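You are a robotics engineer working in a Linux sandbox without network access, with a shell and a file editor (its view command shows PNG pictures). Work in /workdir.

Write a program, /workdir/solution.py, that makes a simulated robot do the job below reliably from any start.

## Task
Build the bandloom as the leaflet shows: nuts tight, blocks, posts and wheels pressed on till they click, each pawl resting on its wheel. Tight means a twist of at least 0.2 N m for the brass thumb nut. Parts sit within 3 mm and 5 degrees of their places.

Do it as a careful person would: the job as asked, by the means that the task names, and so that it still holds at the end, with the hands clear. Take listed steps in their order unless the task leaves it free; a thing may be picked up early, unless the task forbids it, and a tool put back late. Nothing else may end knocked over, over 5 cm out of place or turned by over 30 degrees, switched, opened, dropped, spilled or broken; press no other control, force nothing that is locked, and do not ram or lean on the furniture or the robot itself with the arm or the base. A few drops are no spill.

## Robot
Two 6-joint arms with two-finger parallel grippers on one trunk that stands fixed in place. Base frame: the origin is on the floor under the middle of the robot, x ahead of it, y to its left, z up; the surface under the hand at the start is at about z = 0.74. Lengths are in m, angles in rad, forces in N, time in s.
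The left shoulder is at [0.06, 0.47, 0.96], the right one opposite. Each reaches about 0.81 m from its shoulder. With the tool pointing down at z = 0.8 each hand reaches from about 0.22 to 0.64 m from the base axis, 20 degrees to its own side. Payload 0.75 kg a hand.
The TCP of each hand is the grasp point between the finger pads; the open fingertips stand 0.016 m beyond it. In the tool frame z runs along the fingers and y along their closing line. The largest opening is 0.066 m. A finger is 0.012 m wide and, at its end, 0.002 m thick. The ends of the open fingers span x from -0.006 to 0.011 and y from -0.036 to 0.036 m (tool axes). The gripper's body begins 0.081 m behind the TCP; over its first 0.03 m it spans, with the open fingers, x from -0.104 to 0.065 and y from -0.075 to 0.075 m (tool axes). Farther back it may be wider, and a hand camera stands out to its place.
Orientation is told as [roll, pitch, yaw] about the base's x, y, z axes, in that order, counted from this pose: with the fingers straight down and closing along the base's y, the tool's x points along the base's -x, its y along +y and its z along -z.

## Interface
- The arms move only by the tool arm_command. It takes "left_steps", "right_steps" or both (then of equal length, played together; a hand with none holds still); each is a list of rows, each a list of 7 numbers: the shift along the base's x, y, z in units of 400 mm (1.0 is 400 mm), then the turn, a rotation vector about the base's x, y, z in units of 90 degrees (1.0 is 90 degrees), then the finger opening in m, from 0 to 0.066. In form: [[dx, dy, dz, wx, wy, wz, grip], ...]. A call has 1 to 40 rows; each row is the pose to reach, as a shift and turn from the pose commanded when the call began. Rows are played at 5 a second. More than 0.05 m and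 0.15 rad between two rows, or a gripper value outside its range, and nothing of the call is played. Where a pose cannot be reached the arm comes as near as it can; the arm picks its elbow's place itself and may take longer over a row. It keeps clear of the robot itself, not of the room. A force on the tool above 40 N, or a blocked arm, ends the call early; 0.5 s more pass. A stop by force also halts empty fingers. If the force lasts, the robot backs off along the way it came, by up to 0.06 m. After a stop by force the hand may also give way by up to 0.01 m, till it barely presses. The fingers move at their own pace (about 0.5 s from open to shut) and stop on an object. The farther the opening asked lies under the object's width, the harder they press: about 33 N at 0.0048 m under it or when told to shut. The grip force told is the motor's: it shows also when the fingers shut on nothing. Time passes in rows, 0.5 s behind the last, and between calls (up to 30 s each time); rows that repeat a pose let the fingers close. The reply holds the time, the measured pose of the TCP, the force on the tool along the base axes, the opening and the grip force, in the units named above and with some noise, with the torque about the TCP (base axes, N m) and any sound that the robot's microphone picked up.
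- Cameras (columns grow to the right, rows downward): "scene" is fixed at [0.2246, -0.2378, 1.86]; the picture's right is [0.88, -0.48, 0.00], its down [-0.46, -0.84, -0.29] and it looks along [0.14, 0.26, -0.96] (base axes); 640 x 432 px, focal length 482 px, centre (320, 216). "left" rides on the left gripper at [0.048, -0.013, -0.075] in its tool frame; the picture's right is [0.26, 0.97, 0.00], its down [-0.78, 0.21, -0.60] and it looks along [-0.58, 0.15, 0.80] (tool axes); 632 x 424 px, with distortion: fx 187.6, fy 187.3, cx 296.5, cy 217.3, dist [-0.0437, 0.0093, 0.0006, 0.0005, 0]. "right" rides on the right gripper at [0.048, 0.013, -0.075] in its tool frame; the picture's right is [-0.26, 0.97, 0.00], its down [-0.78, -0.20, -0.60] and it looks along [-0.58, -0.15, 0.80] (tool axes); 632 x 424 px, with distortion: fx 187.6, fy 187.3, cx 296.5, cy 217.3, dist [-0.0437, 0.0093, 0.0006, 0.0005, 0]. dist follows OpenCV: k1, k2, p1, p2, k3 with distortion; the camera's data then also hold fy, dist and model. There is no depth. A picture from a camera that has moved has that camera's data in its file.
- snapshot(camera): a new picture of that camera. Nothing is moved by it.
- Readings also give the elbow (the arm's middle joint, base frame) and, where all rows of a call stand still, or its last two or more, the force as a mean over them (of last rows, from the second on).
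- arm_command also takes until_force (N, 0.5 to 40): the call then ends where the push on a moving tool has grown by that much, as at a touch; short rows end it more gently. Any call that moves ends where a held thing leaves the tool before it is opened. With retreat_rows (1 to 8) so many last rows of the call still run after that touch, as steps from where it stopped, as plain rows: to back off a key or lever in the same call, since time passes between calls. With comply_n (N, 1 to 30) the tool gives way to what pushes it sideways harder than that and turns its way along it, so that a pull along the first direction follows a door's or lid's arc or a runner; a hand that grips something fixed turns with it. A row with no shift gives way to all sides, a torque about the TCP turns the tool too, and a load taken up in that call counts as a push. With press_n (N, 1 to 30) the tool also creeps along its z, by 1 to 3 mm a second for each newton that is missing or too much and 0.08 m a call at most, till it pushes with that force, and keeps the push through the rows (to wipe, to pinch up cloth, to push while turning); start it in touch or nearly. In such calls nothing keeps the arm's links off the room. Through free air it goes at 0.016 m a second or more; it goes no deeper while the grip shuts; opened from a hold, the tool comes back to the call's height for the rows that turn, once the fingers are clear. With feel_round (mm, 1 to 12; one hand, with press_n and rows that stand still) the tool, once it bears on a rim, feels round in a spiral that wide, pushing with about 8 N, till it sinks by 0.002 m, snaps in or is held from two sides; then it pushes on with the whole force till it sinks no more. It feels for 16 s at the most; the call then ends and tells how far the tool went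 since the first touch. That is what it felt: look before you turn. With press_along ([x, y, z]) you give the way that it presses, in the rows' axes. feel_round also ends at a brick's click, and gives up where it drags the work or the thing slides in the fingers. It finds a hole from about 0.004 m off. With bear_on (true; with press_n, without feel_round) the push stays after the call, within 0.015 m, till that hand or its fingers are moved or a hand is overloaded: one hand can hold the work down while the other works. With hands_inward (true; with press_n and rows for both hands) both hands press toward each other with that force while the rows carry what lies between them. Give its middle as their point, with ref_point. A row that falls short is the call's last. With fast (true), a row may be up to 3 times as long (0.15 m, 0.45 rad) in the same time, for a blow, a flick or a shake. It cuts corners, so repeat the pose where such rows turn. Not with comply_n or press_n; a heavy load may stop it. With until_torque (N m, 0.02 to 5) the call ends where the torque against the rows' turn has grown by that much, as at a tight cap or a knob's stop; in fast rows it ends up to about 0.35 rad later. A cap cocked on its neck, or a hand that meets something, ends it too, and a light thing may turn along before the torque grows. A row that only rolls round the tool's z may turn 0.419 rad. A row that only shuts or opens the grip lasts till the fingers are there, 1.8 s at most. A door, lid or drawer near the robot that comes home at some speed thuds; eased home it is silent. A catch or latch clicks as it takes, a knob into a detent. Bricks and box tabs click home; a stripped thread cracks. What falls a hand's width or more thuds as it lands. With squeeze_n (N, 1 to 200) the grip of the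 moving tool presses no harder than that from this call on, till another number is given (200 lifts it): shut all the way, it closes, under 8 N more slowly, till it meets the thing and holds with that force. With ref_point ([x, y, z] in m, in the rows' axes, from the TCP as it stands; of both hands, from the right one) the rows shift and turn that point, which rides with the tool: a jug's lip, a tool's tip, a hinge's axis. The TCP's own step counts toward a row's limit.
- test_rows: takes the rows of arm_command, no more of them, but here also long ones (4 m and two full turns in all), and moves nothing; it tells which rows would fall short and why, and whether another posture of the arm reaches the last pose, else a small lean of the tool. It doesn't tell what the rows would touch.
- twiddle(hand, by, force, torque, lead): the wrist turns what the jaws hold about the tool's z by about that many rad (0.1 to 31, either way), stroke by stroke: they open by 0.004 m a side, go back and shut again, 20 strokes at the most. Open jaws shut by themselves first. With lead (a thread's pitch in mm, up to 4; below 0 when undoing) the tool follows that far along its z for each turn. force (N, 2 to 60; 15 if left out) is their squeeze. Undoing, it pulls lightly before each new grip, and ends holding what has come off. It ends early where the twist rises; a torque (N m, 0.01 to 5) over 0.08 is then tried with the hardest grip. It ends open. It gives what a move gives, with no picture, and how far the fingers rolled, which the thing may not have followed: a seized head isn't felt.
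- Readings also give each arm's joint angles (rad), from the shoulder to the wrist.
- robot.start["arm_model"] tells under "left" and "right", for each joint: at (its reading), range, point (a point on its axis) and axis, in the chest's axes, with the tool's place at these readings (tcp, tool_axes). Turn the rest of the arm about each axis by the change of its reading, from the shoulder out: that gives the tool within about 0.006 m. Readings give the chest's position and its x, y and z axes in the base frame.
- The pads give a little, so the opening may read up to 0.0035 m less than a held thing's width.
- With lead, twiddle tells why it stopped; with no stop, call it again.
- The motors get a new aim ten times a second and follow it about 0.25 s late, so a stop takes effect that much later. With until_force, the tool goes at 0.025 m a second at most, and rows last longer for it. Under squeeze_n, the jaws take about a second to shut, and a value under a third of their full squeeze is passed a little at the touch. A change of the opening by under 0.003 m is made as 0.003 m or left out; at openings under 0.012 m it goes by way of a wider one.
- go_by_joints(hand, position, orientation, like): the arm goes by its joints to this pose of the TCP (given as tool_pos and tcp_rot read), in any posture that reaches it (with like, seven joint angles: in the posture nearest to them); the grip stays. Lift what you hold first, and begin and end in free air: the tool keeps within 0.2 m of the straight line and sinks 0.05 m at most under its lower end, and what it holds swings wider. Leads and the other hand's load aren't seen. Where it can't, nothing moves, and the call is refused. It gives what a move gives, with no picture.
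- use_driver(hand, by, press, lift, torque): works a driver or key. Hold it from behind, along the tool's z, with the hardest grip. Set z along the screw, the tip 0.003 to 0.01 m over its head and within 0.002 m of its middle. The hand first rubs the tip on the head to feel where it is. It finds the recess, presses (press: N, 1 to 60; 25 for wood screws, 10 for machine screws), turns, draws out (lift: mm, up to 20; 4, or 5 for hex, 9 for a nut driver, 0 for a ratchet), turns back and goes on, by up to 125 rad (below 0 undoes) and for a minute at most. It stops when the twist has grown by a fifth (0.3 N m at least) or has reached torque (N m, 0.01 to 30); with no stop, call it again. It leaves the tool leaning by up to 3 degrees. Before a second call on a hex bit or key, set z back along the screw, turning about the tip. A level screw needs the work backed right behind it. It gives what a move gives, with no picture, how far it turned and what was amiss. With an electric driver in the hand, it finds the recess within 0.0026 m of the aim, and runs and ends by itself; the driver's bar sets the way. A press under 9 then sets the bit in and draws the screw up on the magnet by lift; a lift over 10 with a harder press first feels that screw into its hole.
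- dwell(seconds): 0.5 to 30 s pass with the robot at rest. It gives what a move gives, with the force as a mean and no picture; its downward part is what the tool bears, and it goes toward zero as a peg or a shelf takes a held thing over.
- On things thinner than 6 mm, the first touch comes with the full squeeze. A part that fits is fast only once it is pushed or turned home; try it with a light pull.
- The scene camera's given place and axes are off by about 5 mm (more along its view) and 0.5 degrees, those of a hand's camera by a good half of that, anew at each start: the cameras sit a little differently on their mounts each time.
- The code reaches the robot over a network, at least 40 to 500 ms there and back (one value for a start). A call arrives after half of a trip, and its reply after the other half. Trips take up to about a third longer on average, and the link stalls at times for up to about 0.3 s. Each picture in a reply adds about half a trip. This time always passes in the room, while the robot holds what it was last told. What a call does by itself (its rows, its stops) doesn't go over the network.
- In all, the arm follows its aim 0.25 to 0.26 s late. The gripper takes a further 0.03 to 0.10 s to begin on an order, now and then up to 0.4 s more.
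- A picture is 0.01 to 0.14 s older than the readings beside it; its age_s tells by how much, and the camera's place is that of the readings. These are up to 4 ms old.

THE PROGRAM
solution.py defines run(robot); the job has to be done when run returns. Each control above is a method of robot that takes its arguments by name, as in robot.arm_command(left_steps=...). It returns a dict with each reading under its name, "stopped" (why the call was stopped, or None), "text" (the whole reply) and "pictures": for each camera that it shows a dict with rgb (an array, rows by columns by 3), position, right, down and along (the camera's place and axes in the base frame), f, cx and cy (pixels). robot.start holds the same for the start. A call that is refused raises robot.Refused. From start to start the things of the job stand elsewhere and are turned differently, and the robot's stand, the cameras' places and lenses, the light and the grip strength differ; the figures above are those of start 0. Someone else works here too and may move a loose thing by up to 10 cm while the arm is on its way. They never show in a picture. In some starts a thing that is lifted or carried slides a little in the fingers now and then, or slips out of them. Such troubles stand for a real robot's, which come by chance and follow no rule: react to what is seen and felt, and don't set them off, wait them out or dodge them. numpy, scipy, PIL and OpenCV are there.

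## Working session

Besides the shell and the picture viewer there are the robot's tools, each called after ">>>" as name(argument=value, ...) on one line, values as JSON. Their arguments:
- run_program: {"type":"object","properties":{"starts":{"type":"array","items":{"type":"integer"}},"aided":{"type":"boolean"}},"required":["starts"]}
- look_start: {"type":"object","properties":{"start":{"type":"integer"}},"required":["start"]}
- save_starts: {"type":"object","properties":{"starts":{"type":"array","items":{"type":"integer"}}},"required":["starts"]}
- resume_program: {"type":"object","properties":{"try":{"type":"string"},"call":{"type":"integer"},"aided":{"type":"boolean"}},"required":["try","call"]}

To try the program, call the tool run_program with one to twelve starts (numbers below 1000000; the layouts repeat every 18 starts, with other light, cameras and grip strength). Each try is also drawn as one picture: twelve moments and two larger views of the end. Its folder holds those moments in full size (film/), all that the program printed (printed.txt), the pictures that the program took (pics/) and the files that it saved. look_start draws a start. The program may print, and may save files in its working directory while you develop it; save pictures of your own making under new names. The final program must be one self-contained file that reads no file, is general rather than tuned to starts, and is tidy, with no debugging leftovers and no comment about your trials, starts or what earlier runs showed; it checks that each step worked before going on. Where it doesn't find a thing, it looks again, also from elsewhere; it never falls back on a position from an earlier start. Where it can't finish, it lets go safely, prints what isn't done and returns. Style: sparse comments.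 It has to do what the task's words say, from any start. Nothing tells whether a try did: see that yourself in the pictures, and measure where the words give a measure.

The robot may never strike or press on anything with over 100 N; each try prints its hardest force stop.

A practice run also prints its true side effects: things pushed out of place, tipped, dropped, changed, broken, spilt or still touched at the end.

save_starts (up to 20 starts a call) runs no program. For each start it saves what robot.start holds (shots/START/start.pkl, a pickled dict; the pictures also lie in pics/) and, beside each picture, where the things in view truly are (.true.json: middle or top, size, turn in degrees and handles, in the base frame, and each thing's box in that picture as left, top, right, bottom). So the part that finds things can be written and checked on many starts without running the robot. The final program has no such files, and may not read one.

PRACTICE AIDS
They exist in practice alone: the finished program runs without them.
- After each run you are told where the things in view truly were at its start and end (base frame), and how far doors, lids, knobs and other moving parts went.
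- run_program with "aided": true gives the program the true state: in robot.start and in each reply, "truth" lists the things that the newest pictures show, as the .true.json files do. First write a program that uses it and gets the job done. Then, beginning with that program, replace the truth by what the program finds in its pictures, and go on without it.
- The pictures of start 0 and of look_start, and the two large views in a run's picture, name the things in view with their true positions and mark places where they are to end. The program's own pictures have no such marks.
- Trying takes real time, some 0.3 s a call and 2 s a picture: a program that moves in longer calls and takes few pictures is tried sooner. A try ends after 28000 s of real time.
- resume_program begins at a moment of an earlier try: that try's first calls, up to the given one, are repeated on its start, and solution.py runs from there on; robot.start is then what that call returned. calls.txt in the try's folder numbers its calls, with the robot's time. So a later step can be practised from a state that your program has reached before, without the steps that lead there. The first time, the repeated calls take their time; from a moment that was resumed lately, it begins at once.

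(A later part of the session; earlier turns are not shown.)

```bash
cd /workdir; cat src/k_build.py src/l_run.py; cat dev/dry.py dev/x_j.py
```

```text
# ---------------------------------------------------------------- building

TIGHT = 0.26


def dragged(T, pin, way, steps=6):
    """The base's poses while one of its pins is dragged straight along each of the ways."""
    T, path = np.broadcast_to(T, (len(way), 4, 4)), []
    for _ in range(steps):
        r = T[:, :3, :3] @ pin * (1, 1, 0)
        spin = np.cross(r, way / steps) / (0.1 ** 2 + (r * r).sum(1, keepdims=True))
        T = nudged(T, np.c_[way / steps - np.cross(spin, r), spin])
        path.append(T)


class Builder(Hands):
    drags = 0

    def stretch(self, T):
        """How awkward the places on a base at these poses are for the arms."""
        places = [goal for goal in self.goals if goal.kind in (NUT, BLOCK, POST, BOBBIN)]
        P = apply(T, [goal.T[:3, 3] for goal in places])[..., :2]
        far = np.min([np.linalg.norm(P - arm.shoulder[:2], axis=-1) for arm in self.arms], 0)
        return ((far - [0.56 if goal.kind is NUT else 0.585 for goal in places]).clip(0) ** 2) @ [20000 if goal.kind is NUT else 600 for goal in places]

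    def beside(self, T, things, margin):
        """For each pose of the base, which of the things are nearer to its outline than the margin."""
        return np.array([(abs(apply(inv(T), apply(t.T, t.shape.skin(0.01))))[..., :2] - PLATE.shape.hi[:2]).max(-1).min(-1) < margin for t in things])

    def site_base(self):
        """Drags the base by a pin to where the arms reach its places, and clears the ground there first."""
        self.take_stock()
        mat = self.things[0]
        for _ in range(12):
            small = [t for t in self.loose() if t.shape.radius < 0.06]
            fixed = [t for t in self.things[1:] if t not in small + self.loom]
            ways, best = grid(*[np.arange(-12, 13) * 0.01] * 2, [0]), (np.inf,)
            for x, y, _, h in PINS[:6]:
                pin = np.array([x, y, h]) * MM
                path = dragged(self.base.T, pin, ways)
                corners = apply(inv(mat.T) @ path[-1], PLATE.shape.corners)
                overhang = np.maximum(mat.shape.lo - corners, corners - mat.shape.hi)[..., :2].max((1, 2)).clip(0)
                near = self.beside(path[-1], small, 0.02) | self.beside(path[2], small, 0.005)
                cost = (self.stretch(path[-1]) + 0.7 * near.sum(0) + (overhang / 0.01) ** 2 + 4 * np.linalg.norm(ways, axis=1) + ways.any(1) * (0.7 + 2 * self.drags + 0.5 * (h < 20))
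                        + 9 * (self.beside(path[-1], fixed, 0.012) | self.beside(path[2], fixed, 0.004)).sum(0)
                        + 99 * ways.any(1) * (norm((apply(self.base.T, pin) - self.arms[0].shoulder)[:2]) > 0.66))
                i = np.argmin(cost)
                if cost[i] < best[0]:
                    best = cost[i], pin, ways[i], path[:, i], [t for t, close in zip(small, near[:, i]) if close]
            _, pin, way, path, blocking = best
            log('say', 'site', best[0], mm(pin, 0), mm(way, 0), 'stretch', self.stretch(self.base.T), self.stretch(path[-1]), [t.kind.name for t in blocking])  #dbg
            if blocking:
                self.put_aside(blocking[0], [(PLATE.shape, T @ at_mm(y=y)) for T in path[[2, -1]] for y in (0, -30)])
            elif way.any():
                self.drag(pin, way)
                self.drags += 1
            else:
                return
            log('checkpoint', self, 'site')  #dbg

    def drag(self, pin, way):
        arm, start = self.arms[0], apply(self.base.T, pin - 0.007 * EZ * (pin[2] > 0.02) - 0.006 * EZ * (pin[2] < 0.02))
        self.park(self.other(arm))
        out = unit((start - arm.shoulder) * (1, 1, 0))
        options = [pose(expm(np.cross(out, EZ) * tilt) @ expm(EZ * heading(out)) @ DOWN, start) @ pose(p=-TIP) for tilt in (0, 0.2, 0.4, 0.6)]
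        T = next(T for T in options if slack(arm.joints(moved(T, np.array([0 * way, way, 0.03 * EZ])))).min() > 0.1)
        G = inv(self.base.T) @ T
        self.travel(arm, T @ shift(z=-BACK), 0.02)
        self.look(arm)
        self.reach(arm, self.base, G)
        arm.set_grip(0)
        before = arm.tool()
        if arm.gap > 0.003:
            self.line(arm, moved(before, way), 0.005, push=unit(way) * 6)
            way = (arm.tool() - before)[:3, 3] * (1, 1, 0)
            self.base.T = dragged(self.base.T, pin, way[None], 30)[-1, 0]
        self.back_off(arm, 0.01)
        self.line(arm, moved(arm.tool(), 0.04 * EZ), grip=WIDEST)
        self.find_loom(arm.snapshot(), 0.024)
        self.look(arm)

    def insert(self, arm, goal, place):
        """Puts the held part to its place, given in the base's frame, searching under a light push where it sticks."""
        def tool(out, aside=0.0, spin=0.0):
            motion = np.concatenate(np.broadcast_arrays(aside - np.multiply.outer(out, way), np.multiply.outer(spin, way)), -1)
            return nudged(self.base.T @ aim, motion) @ inv(arm.hold)

        def off():
            return diff(inv(self.base.T) @ arm.held.T, aim)

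        def left():
            return -off()[:3] @ goal.way

        def go(out, free):
            self.line(arm, tool(out), 0.002)
            arm.steer(self.base.T[:3, :3] @ (off()[:3] * free))
            log('say', '  tap', mm(off()), arm.force)  #dbg

        def spiral(out):
            s, start = np.linspace(0, 1, 38), self.rng.uniform(0, 2 * PI)
            angles, size = 16 * s + start, np.minimum(6 * s, 1.2 - 1.2 * s)
            aside = np.outer(np.cos(angles), self.base.T[:3, 0]) + np.outer(np.sin(angles), np.cross(way, self.base.T[:3, 0]))
            spin = min(0.06, 0.004 / goal.kind.shape.radius) * np.sin(27 * s + start) * (upright and goal.kind not in (NUT, BOBBIN))
            arm.sweep(arm.joints(tool(out - stride * (0.35 + 0.45 * s), 0.7 * stride * size[:, None] * aside, size * spin)), np.zeros(3))
            self.check(arm)

        way, upright = self.base.T[:3, :3] @ goal.way, goal.way[2] < 0
        aim, out, stride = place, goal.depth, 0.008 if upright else 0.005
        self.park(self.other(arm))
        self.travel(arm, tool(goal.depth + 0.014))
        self.look(arm)
        for attempt in range(12):
            if attempt % 3 == 0:
                aim = moved(place, self.rng.normal(0, 0.0012 * (attempt > 3), 3) * (1 - abs(goal.way)))
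                self.line(arm, tool(out + 0.004), 0.005)
                self.look(arm)
                self.settle(arm, tool(out + 0.002), 0.0006, 4)
                log('say', '  hover', mm(off()))  #dbg
            else:
                spiral(out)
                self.look(arm)
                log('say', '  spiral', mm(off()), arm.force)  #dbg
            while left() > 0.2 * stride:
                out = left()
                go(max(out - stride, -stride / 2), 1 - abs(goal.way))
                if left() > out - 0.4 * stride:
                    break
            if left() < goal.play:
                self.look(arm)
                log('say', '  in', mm(off()))  #dbg
            out = left()
            if out < goal.play:
                break
        else:
            self.line(arm, tool(goal.depth + 0.014))
            raise Mishap(f'the {goal.kind.name} does not go in')
        aim = place
        for _ in range(4):
            if goal.kind in (BLOCK, POST, HEDDLE) and abs(off()[1]) > 0.0011:
                go(left() + 0.002, EY)

    def put_in(self, goal):
        """Brings a part to the goal and lets it go there. Returns the arm that did it."""
        if not self.held and not self.loose(goal.kind):
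            self.search([goal.kind])
        if not self.held and not self.loose(goal.kind):
            raise Mishap(f'no {goal.kind.name} is to be found')
        arm, T = self.fetch(self.held or self.loose(goal.kind), lambda planner: goal.station(planner, self.base, self.room()))
        self.insert(arm, goal, inv(self.base.T) @ T)
        log('checkpoint', self, 'inserted ' + goal.kind.name)  #dbg
        return self.release(arm, goal)

    def release(self, arm, goal):
        if goal.kind in (BLOCK, POST):
            self.press(arm, goal, 24)
        goal.thing, arm.held.T = arm.held, self.base.T @ goal.T
        self.loom.append(goal.thing)
        self.let_go(arm)
        return arm

    def sight(self, goal, views):
        """Fits the goal's part to the views, near its place. Tells whether they show it there."""
        thing, way = goal.thing, self.base.T[:3, :3] @ goal.way
        scenery, along = [t for t in self.scenery() if t is not thing], np.outer(way, way)
        prior = spread((0.001, 0.02)) + block_diag(0.003 ** 2 * along, 0.06 ** 2 * along)
        found = fittest(fitted(thing, moved(self.base.T @ goal.T, -out * way), views, scenery, prior) for out in (0, 0.004, 0.008, 0.012))
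        sharpen(found, views, scenery, prior)
        thing.T, thing.fit = found.T, found.fit
        log('say', '  sight', len(views), '%.2f' % thing.fit)  #dbg
        return goal.admits(inv(self.base.T) @ thing.T) and thing.fit > (0.47 if len(views) < 2 else 0.4)

    def inspect(self, goal, arm=None):
        """Makes sure that the goal's part is in its place: by the hand that is there, else from several sides."""
        centre = apply(self.base.T @ goal.T, goal.kind.centre)
        if not (arm and self.sight(goal, [self.look(arm)]) or self.sight(goal, self.gather(centre[:2] - 0.03, centre[:2] + 0.03, 4, MAT + 0.11))):
            self.disown(goal)
            raise Mishap(f'the {goal.kind.name} is not in its place')

    def disown(self, goal):
        self.loom.remove(goal.thing)
        goal.thing.lost, goal.thing, goal.done, goal.clicked = True, None, False, False

    def place(self, goal):
        self.take_stock()
        stray = [t for t in self.loose(goal.kind) if not goal.thing and not self.held and norm((t.T - self.base.T @ goal.T)[:3, 3]) < 0.01]
        if stray and goal.presses < 3 and goal.admits(inv(self.base.T) @ stray[0].T):
            goal.thing = stray[0]
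            self.loom.append(goal.thing)
        else:
            self.inspect(goal, None if goal.thing else self.put_in(goal))
        if goal.kind is NUT:
            self.screw(goal)
        elif goal.kind is PAWL:
            self.bed(goal)
        if not self.listen(goal) and goal.kind in PRESSED:
            self.press_home(goal)
        goal.done, goal.thing.T = True, self.base.T @ goal.T
        log('checkpoint', self, 'placed ' + goal.kind.name)  #dbg

    def listen(self, goal):
        """Whether the goal's part has clicked in; a pop casts doubt on its neighbours too."""
        for sound in self.heard:
            for other in self.goals if sound == 'pop' else ():
                if other.kind in PRESSED and norm((other.T - goal.T)[:3, 3]) < 0.06:
                    other.done = other.clicked = False
            goal.clicked = sound != 'pop'
        self.heard.clear()
        return goal.clicked

    def press(self, arm, goal, limit):
        """Pushes down harder and harder until the part snaps in or gives way, and then only lightly."""
        q, start = arm.q, arm.tool()
        for force in range(6, 60, 4):
            if self.listen(goal) or arm.stopped or force > 6 and arm.force[2] > limit or (start - arm.tool())[2, 3] > 0.01:
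                break
            arm.play([arm.pushing(q, -force * EZ)] * 3)
            log('say', '  press', force, mm(diff(inv(self.base.T) @ arm.tool(), inv(self.base.T) @ start)[:3]), arm.force)  #dbg
        arm.play(np.linspace(arm.aim, arm.pushing(arm.q, -4 * EZ), 4)[1:])

    def approach(self, place, gap, leans):
        """Takes the hand that suits best to just behind a pose of the fingertips, given in the base's frame, leaning if need be.

        Returns the arm and the tool's pose at that place.
        """
        def cost(arm, G, lean):
            T = self.base.T @ G
            reach = awkwardness(arm.joints(np.array([T, T @ shift(z=-BACK)]))).max() + norm(lean) ** 2
            return reach + tightness(room.clearance(hand_solids(T @ shift(z=-0.006), gap), 0.01)) if reach < np.inf else reach

        room = self.room()
        options = [(arm, place @ pose(expm(lean)) @ flip @ pose(p=-TIP), lean) for arm in self.arms for flip in HALF_TURN for lean in np.array(leans)]
        arm, G, _ = min(options, key=lambda option: cost(*option))
        self.park(self.other(arm))
        self.travel(arm, self.base.T @ G @ shift(z=-BACK), gap)
        self.look(arm)
        return arm, G

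    def pinch(self, place, gap):
        """Pinches a part against the side's wall. Returns the arm that did it."""
        arm, G = self.approach(place, gap, np.outer((0, -0.3, 0.3), EY))
        self.reach(arm, self.base, G)
        arm.set_grip(0)
        log('say', '  pinch', mm(arm.gap), arm.squeeze, mm(diff(inv(self.base.T) @ arm.tool(), G)))  #dbg
        self.back_off(arm, gap - 2 * SPARE)
        return arm

    def press_home(self, goal):
        """Pushes a block or a post down with the fingertips, or pinches a wheel on."""
        x, y, z = goal.T[:3, 3]
        if goal.kind is WHEEL:
            arm = self.pinch(pose(expm(-0.27 * np.sign(x) * EZ) @ DOWN, (x + 0.0165 * np.sign(x), y - 0.0065, z + 0.003)), WIDEST)
        else:
            place = pose(expm(PI / 2 * EZ * (goal.kind is POST)) @ DOWN, (x, y, z + goal.kind.shape.hi[2] + max(goal.out, 0.002) + 0.004))
            arm, G = self.approach(place, 0.015 if goal.kind is POST else 0.003, LEANS[:17])
            self.reach(arm, self.base, G)
            self.line(arm, moved(arm.tool(), -0.004 * EZ), 0.002)
            self.press(arm, goal, 33)
            self.line(arm, arm.tool() @ shift(z=-BACK))
        goal.presses += 1
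        self.inspect(goal, arm)
        if not self.listen(goal) and (goal.out > 0.0012 or goal.presses < 2):
            if goal.presses % 3 == 0:
                self.disown(goal)
            raise Mishap(f'the {goal.kind.name} does not click')

    def bed(self, goal):
        """Pinches a pawl up to the wall if it stands off, and turns the wheel on until the pawl drops between two teeth."""
        x, y, z = goal.T[:3, 3]
        for attempt in range(5):
            if goal.out > 0.0018 and attempt % 3 == 0:
                arm = self.pinch(pose(DOWN, (x + 0.011 * np.sign(x), y + 0.006, z - 0.004)), 0.05)
            elif goal.spin * np.sign(x) > 0.06:
                arm, G = self.approach(pose(expm(PI / 2 * EZ) @ DOWN, (x + 0.052 * np.sign(x), y - 0.002, z - 0.008)), 0.0, LEANS[:17])
                self.reach(arm, self.base, G)
                self.line(arm, moved(arm.tool(), -0.013 * EZ), 0.002)
                self.line(arm, arm.tool() @ shift(z=-BACK - 0.013))
            else:
                return
            self.inspect(goal, arm)

    def screw(self, goal):
        """Runs the nut down its stud, stroke by stroke, and near the end in short steps while watching the twist."""
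        def joints(rolls, height=0.0):
            level = pose(DOWN, (self.base.T @ goal.T)[:3, 3] + (thread + height) * EZ)
            return arm.joints(level @ turn(EZ, rolls - arm.joints(level)[5]) @ pose(p=-TIP))

        nut, thread, idle, twist, misses = goal.thing, np.clip(goal.out, 0, 0.006), [0.1], 0.0, 0
        arm, _ = self.approach(pose(DOWN, goal.T[:3, 3] + 0.013 * EZ), 0.032, [(0, 0, 0)])
        for _ in range(14):
            arm.glide([joints(arm.q[5], 0.013)], grip=0.032)
            arm.roll(-2.8)
            nut.T = self.base.T @ goal.T @ shift(z=thread)
            self.look(arm)
            arm.glide([joints(-2.8, 0.006), joints(-2.8)], 0.004)
            arm.settle(joints(-2.8), 0.001)
            arm.set_grip(0)
            gap, start, roll = arm.gap, apply(arm.tool(), TIP), -2.8
            misses += abs(gap - 0.025) > 0.003
            while abs(gap - 0.025) < 0.003 and roll < 2.75 and twist < TIGHT and arm.gap > 0.023 and norm(apply(arm.tool(), TIP) - start) < 0.006:
                step = min(0.08 if twist > 0.07 else 0.28 if thread < 0.003 else 5.6, 2.8 - roll)
                path, roll = joints(np.linspace(roll, roll + step, int(step / 0.14) + 2)), roll + step
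                turned = arm.sweep(path, -6 * EZ, **{'until_torque': 0.2} if step > 1 else {})
                twist = arm.torque[2] - np.median(idle) if turned else max(twist, 0.1)
                idle += [arm.torque[2]] if turned and twist < 0.07 else []
                log('say', '  twist', '%.2f %.2f' % (arm.q[5], twist), mm(apply(inv(arm.tool()), nut.T[:3, 3])), mm(arm.gap)) if twist > 0.07 or step > 1 else 0  #dbg
                if not turned:
                    break
            thread = max(thread - (arm.q[5] + 2.8) / (2 * PI) * MM, 0.0)
            arm.glide([arm.q])
            arm.set_grip(0.032)
            if twist >= TIGHT or misses > 1:
                break
        self.line(arm, arm.tool() @ shift(z=-BACK))
        self.inspect(goal, arm)
        if twist < TIGHT or goal.out > 0.003:
            raise Mishap('the nut does not come tight')


# ---------------------------------------------------------------- the job

class Job(Builder):
    def persist(self, action, *details, keep=None, tries=8):
        """Repeats the action until it works; a part of the kind to keep may stay in the hand for one more try."""
        self.shunned = []
        for self.failures in range(tries):
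            self.trying = None
            try:
                self.get_clear()
                for thing in self.held:
                    if thing.kind is not keep or self.failures % 3 == 2:
                        self.put_aside(thing)
                return action(*details)
            except Exception as error:
                trouble = error
                self.shunned += [] if self.trying is None else [self.trying]
                log('mishap', error)  #dbg
        raise Mishap(trouble)

    def get_clear(self):
        """Draws a hand back from whatever it has run into or lost."""
        for arm in self.arms:
            if arm.stopped and arm.stopped != 'out of reach':
                self.line(arm, moved(arm.tool(), 0.02 * EZ) if arm.held else arm.tool() @ shift(z=-BACK))
            if arm.stopped or arm.held:
                arm.set_grip(arm.grip)
                self.check(arm)

    def review(self):
        """Makes sure that the parts which only lie in their places are still there."""
        self.take_stock()
        views = self.gather(self.base.T[:2, 3] - 0.14, self.base.T[:2, 3] + 0.14, 6, MAT + 0.15)
        for goal in self.goals:
            log('review', self, goal, views)  #dbg
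            if goal.kind in (PAWL, BOBBIN, HEDDLE):
                goal.done = self.sight(goal, views) and goal.out < 0.003 and abs(goal.spin) < 0.08

    def complete(self):
        while todo := [goal for goal in self.goals if not goal.done]:
            self.persist(self.place, todo[0], keep=todo[0].kind)

    def prepare(self):
        self.persist(self.survey, tries=3)
        log('checkpoint', self, 'survey')  #dbg
        with contextlib.suppress(Mishap):
            self.persist(self.site_base, tries=4)

    def build(self):
        self.complete()
        with contextlib.suppress(Mishap):
            self.persist(self.review, tries=2)
        self.complete()

    def withdraw(self):
        self.persist(lambda: [self.park(arm) for arm in self.arms], tries=6)


def run(robot):
    job = Job(robot)
    try:
        job.prepare()
        job.build()
    except Mishap as trouble:
        print('Gave up:', trouble)
    with contextlib.suppress(Mishap):
        job.withdraw()
    undone = [goal.kind.name for goal in job.goals if not goal.done]
    print('Not done: ' + ', '.join(undone) if undone else 'The bandloom is built.')
# kinematic dry run of the job on cached layouts: no pictures, ideal arms
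from ds import *
import loom,io
BUF=io.StringIO();loom.BUF=BUF
exec(open('/workdir/dev/harness.py').read().replace("open('trace.txt','a')","BUF"),loom.__dict__)
loom.HOOKS['checkpoint']=lambda *a:0
N=dict(calls=0,rows=0,looks=0)
def play(s,aims,grip=None,**how):
    s.grip=s.grip if grip is None else float(np.clip(grip,0,WIDEST));N['calls']+=1;N['rows']+=len(aims)
    s.gap=max(s.grip,getattr(s,'want',.0056)) if s.grip==0 else s.grip;s.aim=aims[-1];s.stopped=None;s.heard+=['snap']*(s.grip<.016 and not s.held and getattr(s,'pressing',0));return True
glide0=Arm.glide
def glide(s,path,*a,**k):
    glide0(s,path,*a,**k);s.q=s.aim=path[-1]
    if slack(s.q)<-.02: loom.say('OUT OF RANGE',s.side,s.q)
    return True
def sweep(s,path,*a,**k):
    return roll(s,path[-1][5],path[-1])
Arm.sweep=sweep
def roll(s,to,aim=None,*a,**k):
    aim=s.aim if aim is None else aim
    if s.grip==0: s.turned=getattr(s,'turned',0)+to-s.aim[5]
    s.q=np.r_[aim[:5] if s.grip==0 else s.q[:5],to];s.aim=np.r_[aim[:5],to];s.torque=np.array([0,0,.1+.5*max(0,getattr(s,'turned',0)-37)]);N['calls']+=1;return True
screw0=Builder.screw
def screw(s,goal):
    for arm in s.arms: arm.turned=0;arm.want=.025
    screw0(s,goal)
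    for arm in s.arms: arm.turned=0
Builder.screw=screw;Arm.roll=roll;Arm.go_by_joints=lambda s,q:setattr(s,'q',q)
Arm.play,Arm.glide=play,glide;Arm.snapshot=lambda s:None
def count(*a,**k): N['looks']+=1
loom.rate=lambda t,*a:1
route0=loom.route
def route(arm,q,room,*a):
    p=route0(arm,q,room,*a)
    if p is None: loom.say('NOROUTE slack %.2f'%slack(q),'clear',[round(room.clearance([s]),3) for s in arm.solids(arm.q)[:-1]],[round(room.clearance([s]),3) for s in arm.solids(q)[:-1]],arm.q.round(1),q.round(1))
    return p
loom.route=route
close0=Builder.close
def close(s,arm,t,G,w): arm.want=w;close0(s,arm,t,G,w)
Builder.close=close;drag0=Builder.drag
def drag(s,*a): s.arms[0].want=.0056;drag0(s,*a)
Builder.drag=drag
Builder.take_stock=lambda s:[s.park(a) for a in s.arms]
for name in ('look','look_in_hand','look_across','find_loom'): setattr(Builder,name,count)
def inspect(s,goal,arm=None):
    goal.out=.006*(goal.kind is NUT and not any(getattr(a,'turned',0)>37 for a in s.arms));goal.spin=0
    if goal.kind is PAWL:
        goal.k=getattr(goal,'k',0)+1;goal.out=.003*(goal.k==1);goal.spin=.1*np.sign(goal.T[0,3])*(goal.k<3)
Builder.inspect=inspect;home0=Builder.press_home
def home(s,goal):
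    for a in s.arms: a.pressing=1
    home0(s,goal)
    for a in s.arms: a.pressing=0
Builder.press_home=home
loom.HOOKS['mishap']=lambda e:(fails.append(str(e) if isinstance(e,Mishap) else loom.traceback.format_exc()[-300:]),loom.say('MISHAP',e))
def make(n):
    arms,scene,things,views=cached(n,'found');job=Job(arms[0].robot);job.arms=arms;job.things=things;job.loom=[t for t in things if t.kind is BASE]
    for a in arms: a.heard=job.heard;a.q=a.joints(pose(expm(-1.1*a.sign*EZ)@DOWN,(.18,.23*a.sign,1)))
    for t in job.loose():
        if t.shape.radius<.06 and strain(t,[x for x in things if x.kind in (SHEET,BASE)])>.001 and lowest([t.solid])<level_at(things,t.centre): t.T=moved(t.T,EZ*(level_at(things,t.centre)-lowest([t.solid])).clip(0,.004))
    return job
if __name__=='__main__':
  for n in map(int,sys.argv[1:]):
    job=make(n);t0=time.process_time();BUF.truncate(0);BUF.seek(0);N.update(calls=0,rows=0,looks=0);fails=[]
    try: job.persist(job.site_base,tries=4)
    except Mishap as e: fails.append('SITE')
    for goal in job.goals:
        try: job.persist(job.place,goal,keep=goal.kind,tries=5)
        except Mishap as e:
            fails.append('GAVE UP');loom.say('FAIL',e)
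            t=goal.thing or next((a.held for a in job.arms if a.held),None) or (job.loose(goal.kind)+[None])[0]
            for a in job.arms: a.held=None;a.gap=WIDEST;a.q=a.joints(pose(expm(-1.1*a.sign*EZ)@DOWN,(.18,.23*a.sign,1)))
            if t: fails[-1]+=' %s %s%s'%(t.kind.name,t.centre.round(2),t.T[2,:3].round(1));t.in_hand=False;t.T=job.base.T@goal.T;job.loom.append(t)
    txt=BUF.getvalue();open('/tmp/dry%d.txt'%n,'w').write(txt)
    print(n,'%.0fs'%(time.process_time()-t0),*N.values(),'base',job.base.T[:2,3].round(3),'%.0f'%np.degrees(heading(job.base.T[:3,0])),'str %.1f'%job.stretch(job.base.T),'site',txt.count('site'),'closes',txt.count('close'),'oor',txt.count('OUT OF'),fails,flush=True)
exec(open('/workdir/dev/harness.py').read())
def run(robot):
    job,resumed=begin(robot,Job)
    try:
        try:
            for goal in [g for g in job.goals if not g.done][:1]:
                for arm in job.arms:
                    if arm.held and norm((arm.held.T-job.base.T@goal.T)[:3,3])<.009: job.release(arm,goal)
            if not resumed: job.prepare()
            elif len(job.loom)==1 and not any(t.kind in (PLAIN,EARED) for t in job.held): job.persist(job.site_base,tries=4)
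            job.build()
        except Mishap as e: say('GAVE UP',e)
        with contextlib.suppress(Mishap): job.withdraw()
    except Halt as e: say('GAVE UP halt',e)
    import resource;say('END cpu %.0f mem %d'%(time.process_time(),resource.getrusage(0).ru_maxrss/1000),'UNDONE',[g.kind.name for g in job.goals if not g.done]);savelog()
    print('undone',[g.kind.name for g in job.goals if not g.done])
```

```bash
cd /workdir; cat src/f_find.py; cat dev/harness.py; cat dev/lay.py
```

```text
# ---------------------------------------------------------------- finding parts

CELL, LAYER = 0.003, 0.007


def level_at(things, xy):
    """The height of the table, the mat, the base or a flange on it at these places."""
    xy = np.asarray(xy)[..., :2]
    z = np.full(xy.shape[:-1], TABLE)
    for t in things:
        flange = t.kind in (PLAIN, EARED) and not t.in_hand and t.T[2, 2] > 0.999 and t.T[2, 3] > MAT + 0.01
        if flange or t.kind in (SHEET, PLATE, BASE):
            p, (lo, hi) = (xy - t.T[:2, 3]) @ t.T[:2, :2], FLANGE if flange else (t.shape.lo[:2], t.shape.hi[:2])
            z = np.where(((p > lo) & (p < hi)).all(-1), np.maximum(t.T[2, 3] + 0.0096 * flange, z), z)
    return z


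def overlap(a, b):
    """How deep two things reach into one another."""
    if norm(apply(a.T, a.shape.middle) - apply(b.T, b.shape.middle)) > a.shape.radius + b.shape.radius:
        return -1.0
    a, b = sorted((a, b), key=lambda t: t.shape.radius)
    P = np.r_[a.shape.skin(0.004), [h.mean(0) for h in a.shape.hulls]]
    return -b.shape.distance(apply(inv(b.T) @ a.T, P)).min()


def best_views(views, thing, things, count):
    """The views that show the thing largest and clearest, with weights."""
    P = thing.shape.skin(thing.shape.radius / 2)
    P = apply(thing.T, P[::len(P) // 12 + 1] * 0.7 + thing.kind.centre * 0.3)
    rays = [P - v.T[:3, 3] for v in views]
    worth = np.array([np.minimum(v.f[0] / np.linalg.norm(ray, axis=1), 1300) * (unit(ray) @ v.T[:3, 2] > 0.4) * (0.5 - unit(ray)[:, 2]) * v.open_to(P)
                      for v, ray in zip(views, rays)])
    order = np.argsort(-worth.mean(1))[:2 * count]
    worth = np.array([worth[i] * views[i].open_to(P, in_front(views[i], thing, things)) for i in order])
    worth = worth.mean(1) * (worth > 0).mean(1)
    keep = [i for i in np.argsort(-worth)[:count] if worth[i] > 0]
    return [views[order[i]] for i in keep], worth[keep] / (worth[keep].sum() + 1e-9)


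@functools.cache
def attitudes(kind, leaning, spacing):
    """Poses in which the kind lies on the level 0 with its centre over the origin: firmly, or in any way."""
    ups = list(kind.ups if leaning else kind.ups[:max(kind.stands, 1)])
    for tilt in (0.33, 0.66) if leaning else ():
        for up, a in itertools.product(kind.ups, np.arange(0, 2 * PI, 0.35 / tilt)):
            u = swing(EZ, up) @ expm([tilt * np.cos(a), tilt * np.sin(a), 0]) @ EZ
            if (kind.same[:, :3, :3] @ u @ np.transpose(ups)).max() < np.cos(0.25):
                ups.append(u)
    poses = []
    for u in ups:
        span = 2 * PI / np.sum(kind.same[:, :3, :3] @ u @ u > 0.9999)
        yaws = np.linspace(0, span, int(span * kind.shape.radius / spacing) + 1 if span > 1 else 1, endpoint=False)
        poses.append(kind.resting(u, yaws, np.zeros((len(yaws), 2)), 0.0))
    return np.concatenate(poses)


def rate(thing, views, things):
    """Notes how well the pictures bear out the thing's edges, from 0 to 1."""
    total, count = 0.0, 0.0
    for v in views:
        e = Edges(v, thing.shape, thing.T, in_front(v, thing, things), not thing.in_hand)
        if len(e) > 2:
            good = e.match(*e.place(thing.T)[1:3], 1.3)[2]
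            total, count = total + good @ (1 + e.outline) / 2, count + np.sum(1 + e.outline) / 2
    thing.fit = total / (count + 8)
    return thing.fit


def fitted(thing, T, views, things, prior, sigmas=(3, 2.5, 2, 2, 1.5, 1.2), shape=None):
    """A copy of the thing, fitted to the views from the pose T on."""
    trial, things = copy.copy(thing), [t for t in things if t is not thing]
    trial.T, trial.shape = T, shape or thing.shape
    adjust([(v, trial) for v in views], [[trial]], prior, sigmas, things)
    rate(trial, views, things)
    return trial


def fittest(things):
    return max(things, key=lambda t: t.fit)


def sharpen(thing, views, things, prior):
    """Fits a toothed part anew, with its teeth."""
    for _ in range(2 if thing.kind.fine else 0):
        best = fittest(fitted(thing, T, views, things, prior, (3, 2.5, 2, 1.5, 1.2, 1), thing.kind.fine) for T in thing.T @ PHASES)
        thing.T, thing.fit = thing.kind.nearest(best.T, thing.T), best.fit


def refine(thing, views, things):
    found = fitted(thing, thing.T, views, things, spread((0.004, min(0.2, 0.008 / thing.shape.radius))))
    thing.T, thing.fit = found.T, found.fit
    return thing


def alike(kind, A, B, tolerance):
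    return abs(apply(kind.nearest(A, B), kind.shape.corners) - apply(B, kind.shape.corners)).max() < tolerance


def seek(kind, poses, shifts, views, things, tries=4):
    """The best fitting thing among these poses, all near one place, and shifts of them."""
    views, weights = best_views(views, Thing(kind, poses[0]), things, 5)
    if not views:
        return None
    scores = sum(w * edge_scores(v, kind.shape, poses, shifts, 2, 40 + int(250 * kind.shape.radius)) for v, w in zip(views, weights))
    tried, found = [], []
    for i in np.argsort(-scores.max(1))[:40]:
        T = moved(poses[i], shifts[np.argmax(scores[i])])
        if len(found) < tries and not any(alike(kind, T, U, 0.006) for U in tried):
            found.append(refine(Thing(kind, T), views, things))
            tried += [T, found[-1].T]
    return fittest(found)


def box_of(reach, step, heights=(0,)):
    across = np.arange(-reach, reach + step / 2, step)
    return grid(across, across, heights)


def rested(kind, T, things):
    """The pose near T in which the thing lies lowest on the table, the mat and the base."""
    centre, P = apply(T, kind.centre), apply(T, kind.shape.skin(kind.shape.radius / 8))
    P = P[P[:, 2] < P[:, 2].min() + 0.02]
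    A = np.c_[np.ones(len(P)), (P - centre)[:, 1], (centre - P)[:, 0]]
    rise, a, b = linprog((1, 0, 0), -A, P[:, 2] - level_at(things, P), bounds=[(None, None)] + [(-0.3, 0.3)] * 2).x
    return nudged(pose(p=centre), np.array([0, 0, rise, a, b, 0])) @ pose(p=-centre) @ T


def grey_of(view, things):
    """The mat's tones in this view, or as its camera last saw them."""
    mat, eye = things[0], view.arm or view
    P = apply(mat.T, grid(np.arange(-8, 9), np.arange(-21, 22), [0]) * 0.02)
    P = P[view.open_to(P, [t.solid for t in things[1:]]) & (unit(P - view.T[:3, 3]) @ view.T[:3, 2] > 0.4)]
    if len(P) > 20:
        eye.grey = np.median(tones(sample(view.rgb, view.project(P))), 0)
    return getattr(eye, 'grey', np.array([0, 0, 4.7]))


def colours(tone):
    """Two maps from tones that are relative to the mat's: red less yellow, and black."""
    warmth, green, light = np.moveaxis(tone, -1, 0)
    rose = green - 0.36 * warmth
    red = np.minimum(rose / 0.09 + 2.8 * (warmth - 0.45).clip(0), (warmth + 0.5 * light - 0.17) / 0.28)
    yellow = np.minimum(-rose / 0.09 - 0.35, (warmth - 0.33) / 0.22)
    return np.dstack([red.clip(0, 1) - yellow.clip(0, 1), (-light - warmth.clip(0)).clip(-1, 1)])


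class Relief:
    """What the views agree on at each height over a part of the table: level edges (two layers), redness and darkness."""

    def __init__(self, views, things, lo, hi, top=0.09):
        self.lo, self.things = np.array(lo), things
        self.size = X, Y = (np.ceil((hi - self.lo) / (4 * CELL)) * 4).astype(int)
        ground = np.float32(grid(np.arange(X), np.arange(Y), [0]) * CELL + np.r_[lo, 0]).reshape(X, Y, 3)
        level = np.float32(level_at(things, ground))
        ground = cv2.resize(ground, (Y // 4, X // 4), interpolation=cv2.INTER_AREA)
        sums = np.zeros((int(top / LAYER) + 1, 5, X, Y), np.float32)
        for v in views:
            picture = cv2.GaussianBlur(v.rgb.astype(np.float32), (0, 0), 0.8)
            hues, picture = colours(tones(picture) - grey_of(v, things)), np.sqrt(picture + 12) * 16
            for k, layer in enumerate(sums):
                ground[..., 2] = MAT + k * LAYER
                ray, (uv, flow) = ground - v.T[:3, 3], v.flow(ground.astype(float))
                far = np.linalg.norm(ray, axis=-1)
                w = v.open_to(ground.reshape(-1, 3)).reshape(far.shape) * (ray @ v.T[:3, 2] > 0.4 * far)
                w = w * np.minimum(v.f[0] / far, 900) * (ray[..., 2] / far) ** 2
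                uv, flow, w = (cv2.resize(np.float32(x), (Y, X)) for x in (uv, flow[..., 2, :], w))
                uv += flow * (level - np.float32(MAT))[..., None]
                seen, hue = (cv2.remap(np.float32(x), uv, None, cv2.INTER_LINEAR) for x in (picture, hues))
                gx, gy = cv2.Sobel(seen, -1, 0, 1, scale=1 / 8), cv2.Sobel(seen, -1, 1, 0, scale=1 / 8)
                a, b, c = (cv2.transform(x, np.full((1, 3), 1 / 3)) for x in (gx * gx, gy * gy, gx * gy))
                s = w * strength(0.6 * np.sqrt(a + b)) / (a + b + 1e-6)
                layer += [(b - a) * s, -2 * c * s, w * hue[..., 0], w * hue[..., 1], w]
        self.maps = sums[:, :4] / (sums[:, 4:] + 100)
        for layer in self.maps:
            layer[:2] = [cv2.GaussianBlur(x, (0, 0), 0.6) - cv2.blur(x, (13, 13)) for x in layer[:2]]
        for t in things:
            self.erase(t)

    def cells(self, P):
        return np.round(np.c_[P[:, :2] - self.lo, P[:, 2] - level_at(self.things, P)] / (CELL, CELL, LAYER)).astype(int)

    def erase(self, thing):
        """Takes a known thing's edges and colour out of the maps."""
        c = (self.cells(apply(thing.T, thing.shape.P))[:, None] + grid(*[(-1, 0, 1)] * 3)).reshape(-1, 3)
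        x, y, z = c[((c >= 0) & (c < np.r_[self.size, len(self.maps)])).all(1)].T
        self.maps[z, :2, x, y] *= 0.2
        if thing.kind in KINDS + [LEAFLET]:
            mask = np.zeros(self.size, np.uint8)
            for hull in thing.shape.hulls:
                cv2.fillConvexPoly(mask, cv2.convexHull(np.int32(self.cells(apply(thing.T, hull))[:, 1::-1])), 1)
            self.maps[:max(z, default=0) + 2, 0 if thing.kind is LEAFLET else 2:] *= 1 - cv2.dilate(mask, np.ones((3, 3)))

    def taps(self, kind, T, tint=1):
        """Where the maps should show the kind at the pose T: rows of x, y, height, map and weight."""
        s, (colour, weight, _) = kind.shape, LOOKS[kind]
        P, t = apply(T, s.P), s.T @ T[:3, :3].T
        total = np.cumsum(s.length * s.exposed * (abs(t[:, 2]) < 0.4) * np.where(np.maximum(s.N1 @ T[2, :3], s.N2 @ T[2, :3]) > 0.3, 1, 0.3))
        n = 24 + int(300 * s.radius)
        i = np.searchsorted(total, (np.arange(n) + 0.5) / n * total[-1])
        rows = [np.c_[P[i], np.full(n, k), w / n] for k, w in enumerate((t[i, 0] ** 2 - t[i, 1] ** 2, 2 * t[i, 0] * t[i, 1]))]
        Q = apply(T, s.skin(min(0.004, s.radius / 6)))
        Q = Q[np.argsort(-Q[:, 2])]
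        spot, first = np.unique(np.round(Q[:, :2] / CELL), axis=0, return_index=True)
        around = (spot[:, None] + 2 * np.array([(1, 0), (-1, 0), (0, 1), (0, -1)])).reshape(-1, 2)
        around = around[~np.isin(around @ (1000, 1), spot @ (1000, 1))]
        for R, w in ((Q[first] * (1, 1, 0.8), tint * weight), (np.c_[around * CELL, np.full(len(around), 0.005)], -0.5 * tint * weight)):
            R = R[np.linspace(0, len(R) - 1, n).astype(int)]
            rows.append(np.c_[R, np.full(n, colour), np.full(n, w / n)])
        return np.concatenate(rows)

    def support(self, thing):
        """How well the maps bear the thing out."""
        origin = thing.centre * (1, 1, 0) + level_at(self.things, thing.centre) * EZ
        rows = self.taps(thing.kind, moved(thing.T, -origin))
        x, y, z = np.round((rows[:, :3] + np.r_[origin[:2] - self.lo, 0]) / (CELL, CELL, LAYER)).astype(int).clip(0, np.r_[self.size, len(self.maps)] - 1).T
        return self.maps[z, rows[:, 3].astype(int), x, y] @ rows[:, 4]

    def places(self, kind, count, tint=1):
        """The poses of firm rest at which the maps show the kind best."""
        poses, (X, Y), n = attitudes(kind, False, 0.007), self.size, int(1.3 * kind.shape.radius / CELL) + 4
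        maps = np.pad(self.maps, ((0, 0), (0, 0), (n, n), (n, n)))
        best, which = np.full((X, Y), -1, np.float32), np.zeros((X, Y), int)
        for k, T in enumerate(poses):
            score, rows = np.zeros((X, Y), np.float32), self.taps(kind, T, tint)
            for (x, y, z, m), w in zip(np.round(rows[:, :4] / (CELL, CELL, LAYER, 1)).astype(int), rows[:, 4]):
                score = cv2.scaleAdd(maps[min(z, len(maps) - 1), m, n + x:n + x + X, n + y:n + y + Y], w, score)
            which[score > best], best = k, np.maximum(best, score)
        for _ in range(count):
            i, j = best_of(best)
            xy = self.lo + CELL * np.array([i, j])
            yield moved(poses[which[i, j]], np.r_[xy, level_at(self.things, xy)]), best[i, j]
            best[max(i - 4, 0):i + 5, max(j - 4, 0):j + 5] = -1


def variants(kind, T, things, leaning):
    """Poses and shifts to try for a thing that lies about at T."""
    centre = apply(T, kind.centre)
    if kind.shape.radius < 0.06:
        poses = moved(attitudes(kind, leaning, 0.005), centre * (1, 1, 0) + level_at(things, centre) * EZ)
        return poses, box_of(0.007, 0.0035, (-0.006, 0, 0.005, 0.01) if leaning else (-0.005, 0, 0.005))
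    middle = pose(p=apply(T, kind.shape.middle))
    turns = turn(EZ, grid((0, PI) if len(kind.same) == 1 else (0,), (0, -0.025, 0.025)).sum(1))
    poses = [rested(kind, U, things) for U in middle @ turns @ inv(middle) @ T]
    rolls = expm(np.multiply.outer((0, -0.07, 0.07) + (-0.15, 0.15) * leaning, T[:3, 0]))
    poses = np.concatenate([pose(rolls @ U[:3, :3], U[:3, 3]) for U in poses])
    return poses, grid(np.arange(-3, 4) * 0.004, np.arange(-4, 5) * 0.003, (-0.004, 0, 0.004)) @ turn(EZ, heading(T[:3, 0]))[:3, :3].T


def strain(thing, things):
    """How far the thing floats, or reaches into others."""
    P = apply(thing.T, thing.shape.skin(max(0.004, thing.shape.radius / 12)))
    return abs(max([(level_at(things, P) - P[:, 2]).max()] + [overlap(thing, t) for t in things if t is not thing and t.kind is not SHEET]))


def find(kinds, views, things, lo, hi, doubt=0.3, duds=()):
    """Adds to the things those of these kinds that they lack, as far as the views show them between two corners.

    duds are places where a find has come to nothing before.
    """
    def lacking(kind):
        return kind.count - sum(t.kind is kind for t in things)

    def judge(thing):
        clash = max(overlap(thing, t) for t in things if t.kind in KINDS) > 0.0035
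        clash += 0.1 * sum(norm(thing.centre - p) < 0.012 for p in duds)
        thing.merit = thing.fit + relief.support(thing) - 30 * max(strain(thing, things) - 0.0025, 0) - clash - LOOKS[thing.kind][2]
        log('option', thing.kind.name, thing.T, thing.fit, relief.support(thing), thing.merit)  #dbg
        return thing

    def accept(least):
        while options and max(t.merit for t in options) > least:
            thing = max(options, key=lambda t: t.merit)
            options.remove(thing)
            if lacking(thing.kind) > 0 and judge(thing).merit > least:
                things.append(thing)
                relief.erase(thing)

    relief, tried = Relief(views, things, lo, hi), set()
    options = [seek(kind, things[0].T[None] @ T, box_of(0.003, 0.003), views, things, 1) for kind in kinds for T in HOLDERS.get(kind, ())
               if lacking(kind) > 0 and ((lo < (things[0].T @ T)[:2, 3]) & (hi > (things[0].T @ T)[:2, 3])).all()]
    options = [judge(t) for t in options if t]
    accept(0)
    for leaning, extra, tint, least in ((False, 2, 1, 0.1), (True, 2, 1, 0), (True, 5, 1, -0.1), (True, 5, 0.15, -0.3))[:2 + 2 * (doubt > 0)]:
        for group in ((HEDDLE, BEAM, BRACE, PLAIN, EARED), (WHEEL, NUT, BOBBIN), (POST, BLOCK, PAWL)):
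            for kind in (k for k in group if k in kinds and lacking(k) > 0):
                for T, _ in relief.places(kind, lacking(kind) + extra * (1 + kind.round), tint):
                    key = (kind, leaning) + tuple(T.round(4).ravel())
                    thing = key not in tried and seek(kind, *variants(kind, T, things, leaning), views, things, 2 + leaning)
                    tried.add(key)
                    options += [judge(thing)] if thing else []
            accept(max(least, -doubt))
# dev harness: call counting, checkpoints, overlays
import io, traceback, glob
sys.path.insert(0,'/workdir/dev')
def mm(x,k=1): return ' '.join('%.*f'%(k,v*1e3) for v in np.ravel(x))
OUT=open('trace.txt','a')
def say(*a): print('[%d]'%Proxy.n,*a,file=OUT,flush=True)
class Proxy:
    n=0;last=None
    def __init__(s,r): s.r=r;s.start=r.start;s.Refused=r.Refused
    def __getattr__(s,name):
        f=getattr(s.r,name)
        def call(**k):
            Proxy.n+=1
            if Proxy.n>LIMIT: raise Halt('call limit')
            try: out=f(**k)
            except s.Refused as e: say('REFUSED',name,str(e)[:200]);raise
            if 'left_tool_pos' in out:
                Proxy.last=(Proxy.n,key(out))
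                extra=[l for l in out['text'].splitlines() if not any(l.startswith(p) for p in ('clock','left_','right_','chest','left joints allow','right joints allow')) and 'joints allow' not in l]
                if extra or out['stopped']: say('  >>',name,out['stopped'] or '',' / '.join(l for l in extra if l!=out['stopped'])[:700])
            return out
        return call
def key(r): return '%.1f_%s'%(r['clock'],'_'.join('%.4f'%x for x in np.r_[r['left_tool_pos'][:2],r['right_tool_pos'][:2]]))
NAMED={k.name+str(i):k for i,k in enumerate(KINDS+[SHEET,LEAFLET,PLATE]+[k for k,_ in FITTINGS])}
NAMED.update({'shape'+n:k.shape for n,k in list(NAMED.items())})
class Halt(BaseException): pass
LIMIT=2300
class Out(pickle.Pickler):
    def persistent_id(s,o):
        if isinstance(o,Proxy): return 'robot'
        if isinstance(o,(Kind,Shape)): return next(n for n,k in NAMED.items() if k is o)
    def reducer_override(s,o):
        if isinstance(o,np.random.Generator): return np.random.default_rng,(int(o.bit_generator.state['state']['state']%1000),)
        if isinstance(o,View): o.maps={}
        if isinstance(o,type) and o.__module__==View.__module__: return str,('cls:'+o.__name__,)
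        if type(o).__module__==View.__module__ and not isinstance(o,type) and not callable(o): return getattr,(Maker,type(o).__name__),o.__dict__
        return NotImplemented
class _Maker:
    def __getattr__(s,n): c=globals()[n];return c.__new__(c)
    def __reduce__(s): raise
Maker=_Maker()
Out.persistent_id0=Out.persistent_id
Out.persistent_id=lambda s,o:'maker' if o is Maker else s.persistent_id0(o)
def dump(o,path):
    with open(path,'wb') as f: Out(f).dump(o)
def undump(path,robot=None):
    class In(pickle.Unpickler):
        def persistent_load(s,n): return robot if n=='robot' else Maker if n=='maker' else NAMED[n]
    return In(open(path,'rb')).load()
def checkpoint(job,what=''):
    os.makedirs('/workdir/dev/ck',exist_ok=True)
    dump((Proxy.last[0],job),'/workdir/dev/ck/%s.pkl'%Proxy.last[1]);say('== checkpoint',Proxy.last[0],what,'cpu %.0f'%time.process_time())
def on_hold(job,view,d,f):
    say('  hold',mm(d),'fit %.2f'%f);on_look(job,view,[t for t in job.things if t in job.loom or t.kind is SHEET])
def on_look(job,view,marks):
    import lib
    held=[a.held for a in job.arms if a.held]
    im=lib.label(lib.overlay(view,marks+[h for h in held if h not in marks],1.5,(110,40,480,370),scenery=job.scenery(),gamma=.8),Proxy.n)
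    cv2.imwrite('look%04d.jpg'%Proxy.n,im,[cv2.IMWRITE_JPEG_QUALITY,88])
    dump((job,view),'look%04d.pkl'%Proxy.n) if KEEP else 0
KEEP=True
def on_survey(job,views):
    dump((job,views),'survey.pkl')
    say(' '.join('%s %s'%(k.name[:3],','.join('%d'%(100*t.merit) for t in job.things if t.kind is k)+'-'*(k.count-sum(t.kind is k for t in job.things))) for k in KINDS[1:]))
def on_mishap(e):
    say('MISHAP',e) if isinstance(e,Mishap) else say('MISHAP BUG',traceback.format_exc()[-700:])
    on_mishap.n=getattr(on_mishap,'n',0)+1
    if on_mishap.n>24: raise Halt('mishaps')
def on_review(job,goal,views):
    if goal is job.goals[0]: dump((job,views),'review.pkl')
    if goal.kind not in (PAWL,BOBBIN,HEDDLE): job.sight(goal,views);goal.thing.T=job.base.T@goal.T
HOOKS.update(mishap=on_mishap,review=on_review,look=on_look,survey=on_survey,checkpoint=checkpoint,say=say,hold=on_hold)
def begin(robot,cls):
    robot=Proxy(robot)
    if robot.start['clock']>0:
        num=lambda k:np.array(k.split('_'),float)*(.01,1,1,1,1)
        f=min(sorted(glob.glob('/workdir/dev/ck/*.pkl'),key=os.path.getmtime)[::-1],key=lambda f:round(abs(num(os.path.basename(f)[:-4])-num(key(robot.start)))@(3,1,1,1,1),3))
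        assert abs(num(os.path.basename(f)[:-4])-num(key(robot.start))).max()<.03,(f,key(robot.start))
        n,job=undump(f,robot);Proxy.n=n;Proxy.last=(n,key(robot.start))
        job.__class__=cls
        for a in job.arms: a.read(robot.start)
        job.heard.clear()
        for a in job.arms:
            if abs(a.aim-a.q-a.lead(a.q,0)).max()>.015 and not a.held: a.aim,a.adrift=a.q+a.lead(a.q,0),1.
        fresh=goals()
        for g,h in zip(fresh,job.goals): g.__dict__.update({k:v for k,v in h.__dict__.items() if k in ('thing','done','clicked','presses','out','spin')})
        job.goals=fresh
        return job,True
    job=cls(robot)
    for a in job.arms: a.lens.rgb=None
    return job,False
# lay.py starts: scene picture with the cached finds
from ds import *
ims=[]
for n in map(int,sys.argv[1:]):
    arms,scene,things,views=cached(n,'found')
    m=things[0].T;s=1150
    im=topdown(scene,MAT+.005,.24,.78,m[1,3]-.58,m[1,3]+.6,s)
    im=(255*(im/255.)**.8).astype(np.uint8)
    for t in things:
        if t.kind in KINDS:
            for h in t.shape.hulls:
                P=apply(t.T,h);cv2.polylines(im,[cv2.convexHull(np.int32(np.c_[(m[1,3]+.6-P[:,1])*s,(.78-P[:,0])*s]))],True,(0,255,0),1)
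    ims.append(label(im,n))
mont(ims,'/tmp/a.png',1)
```

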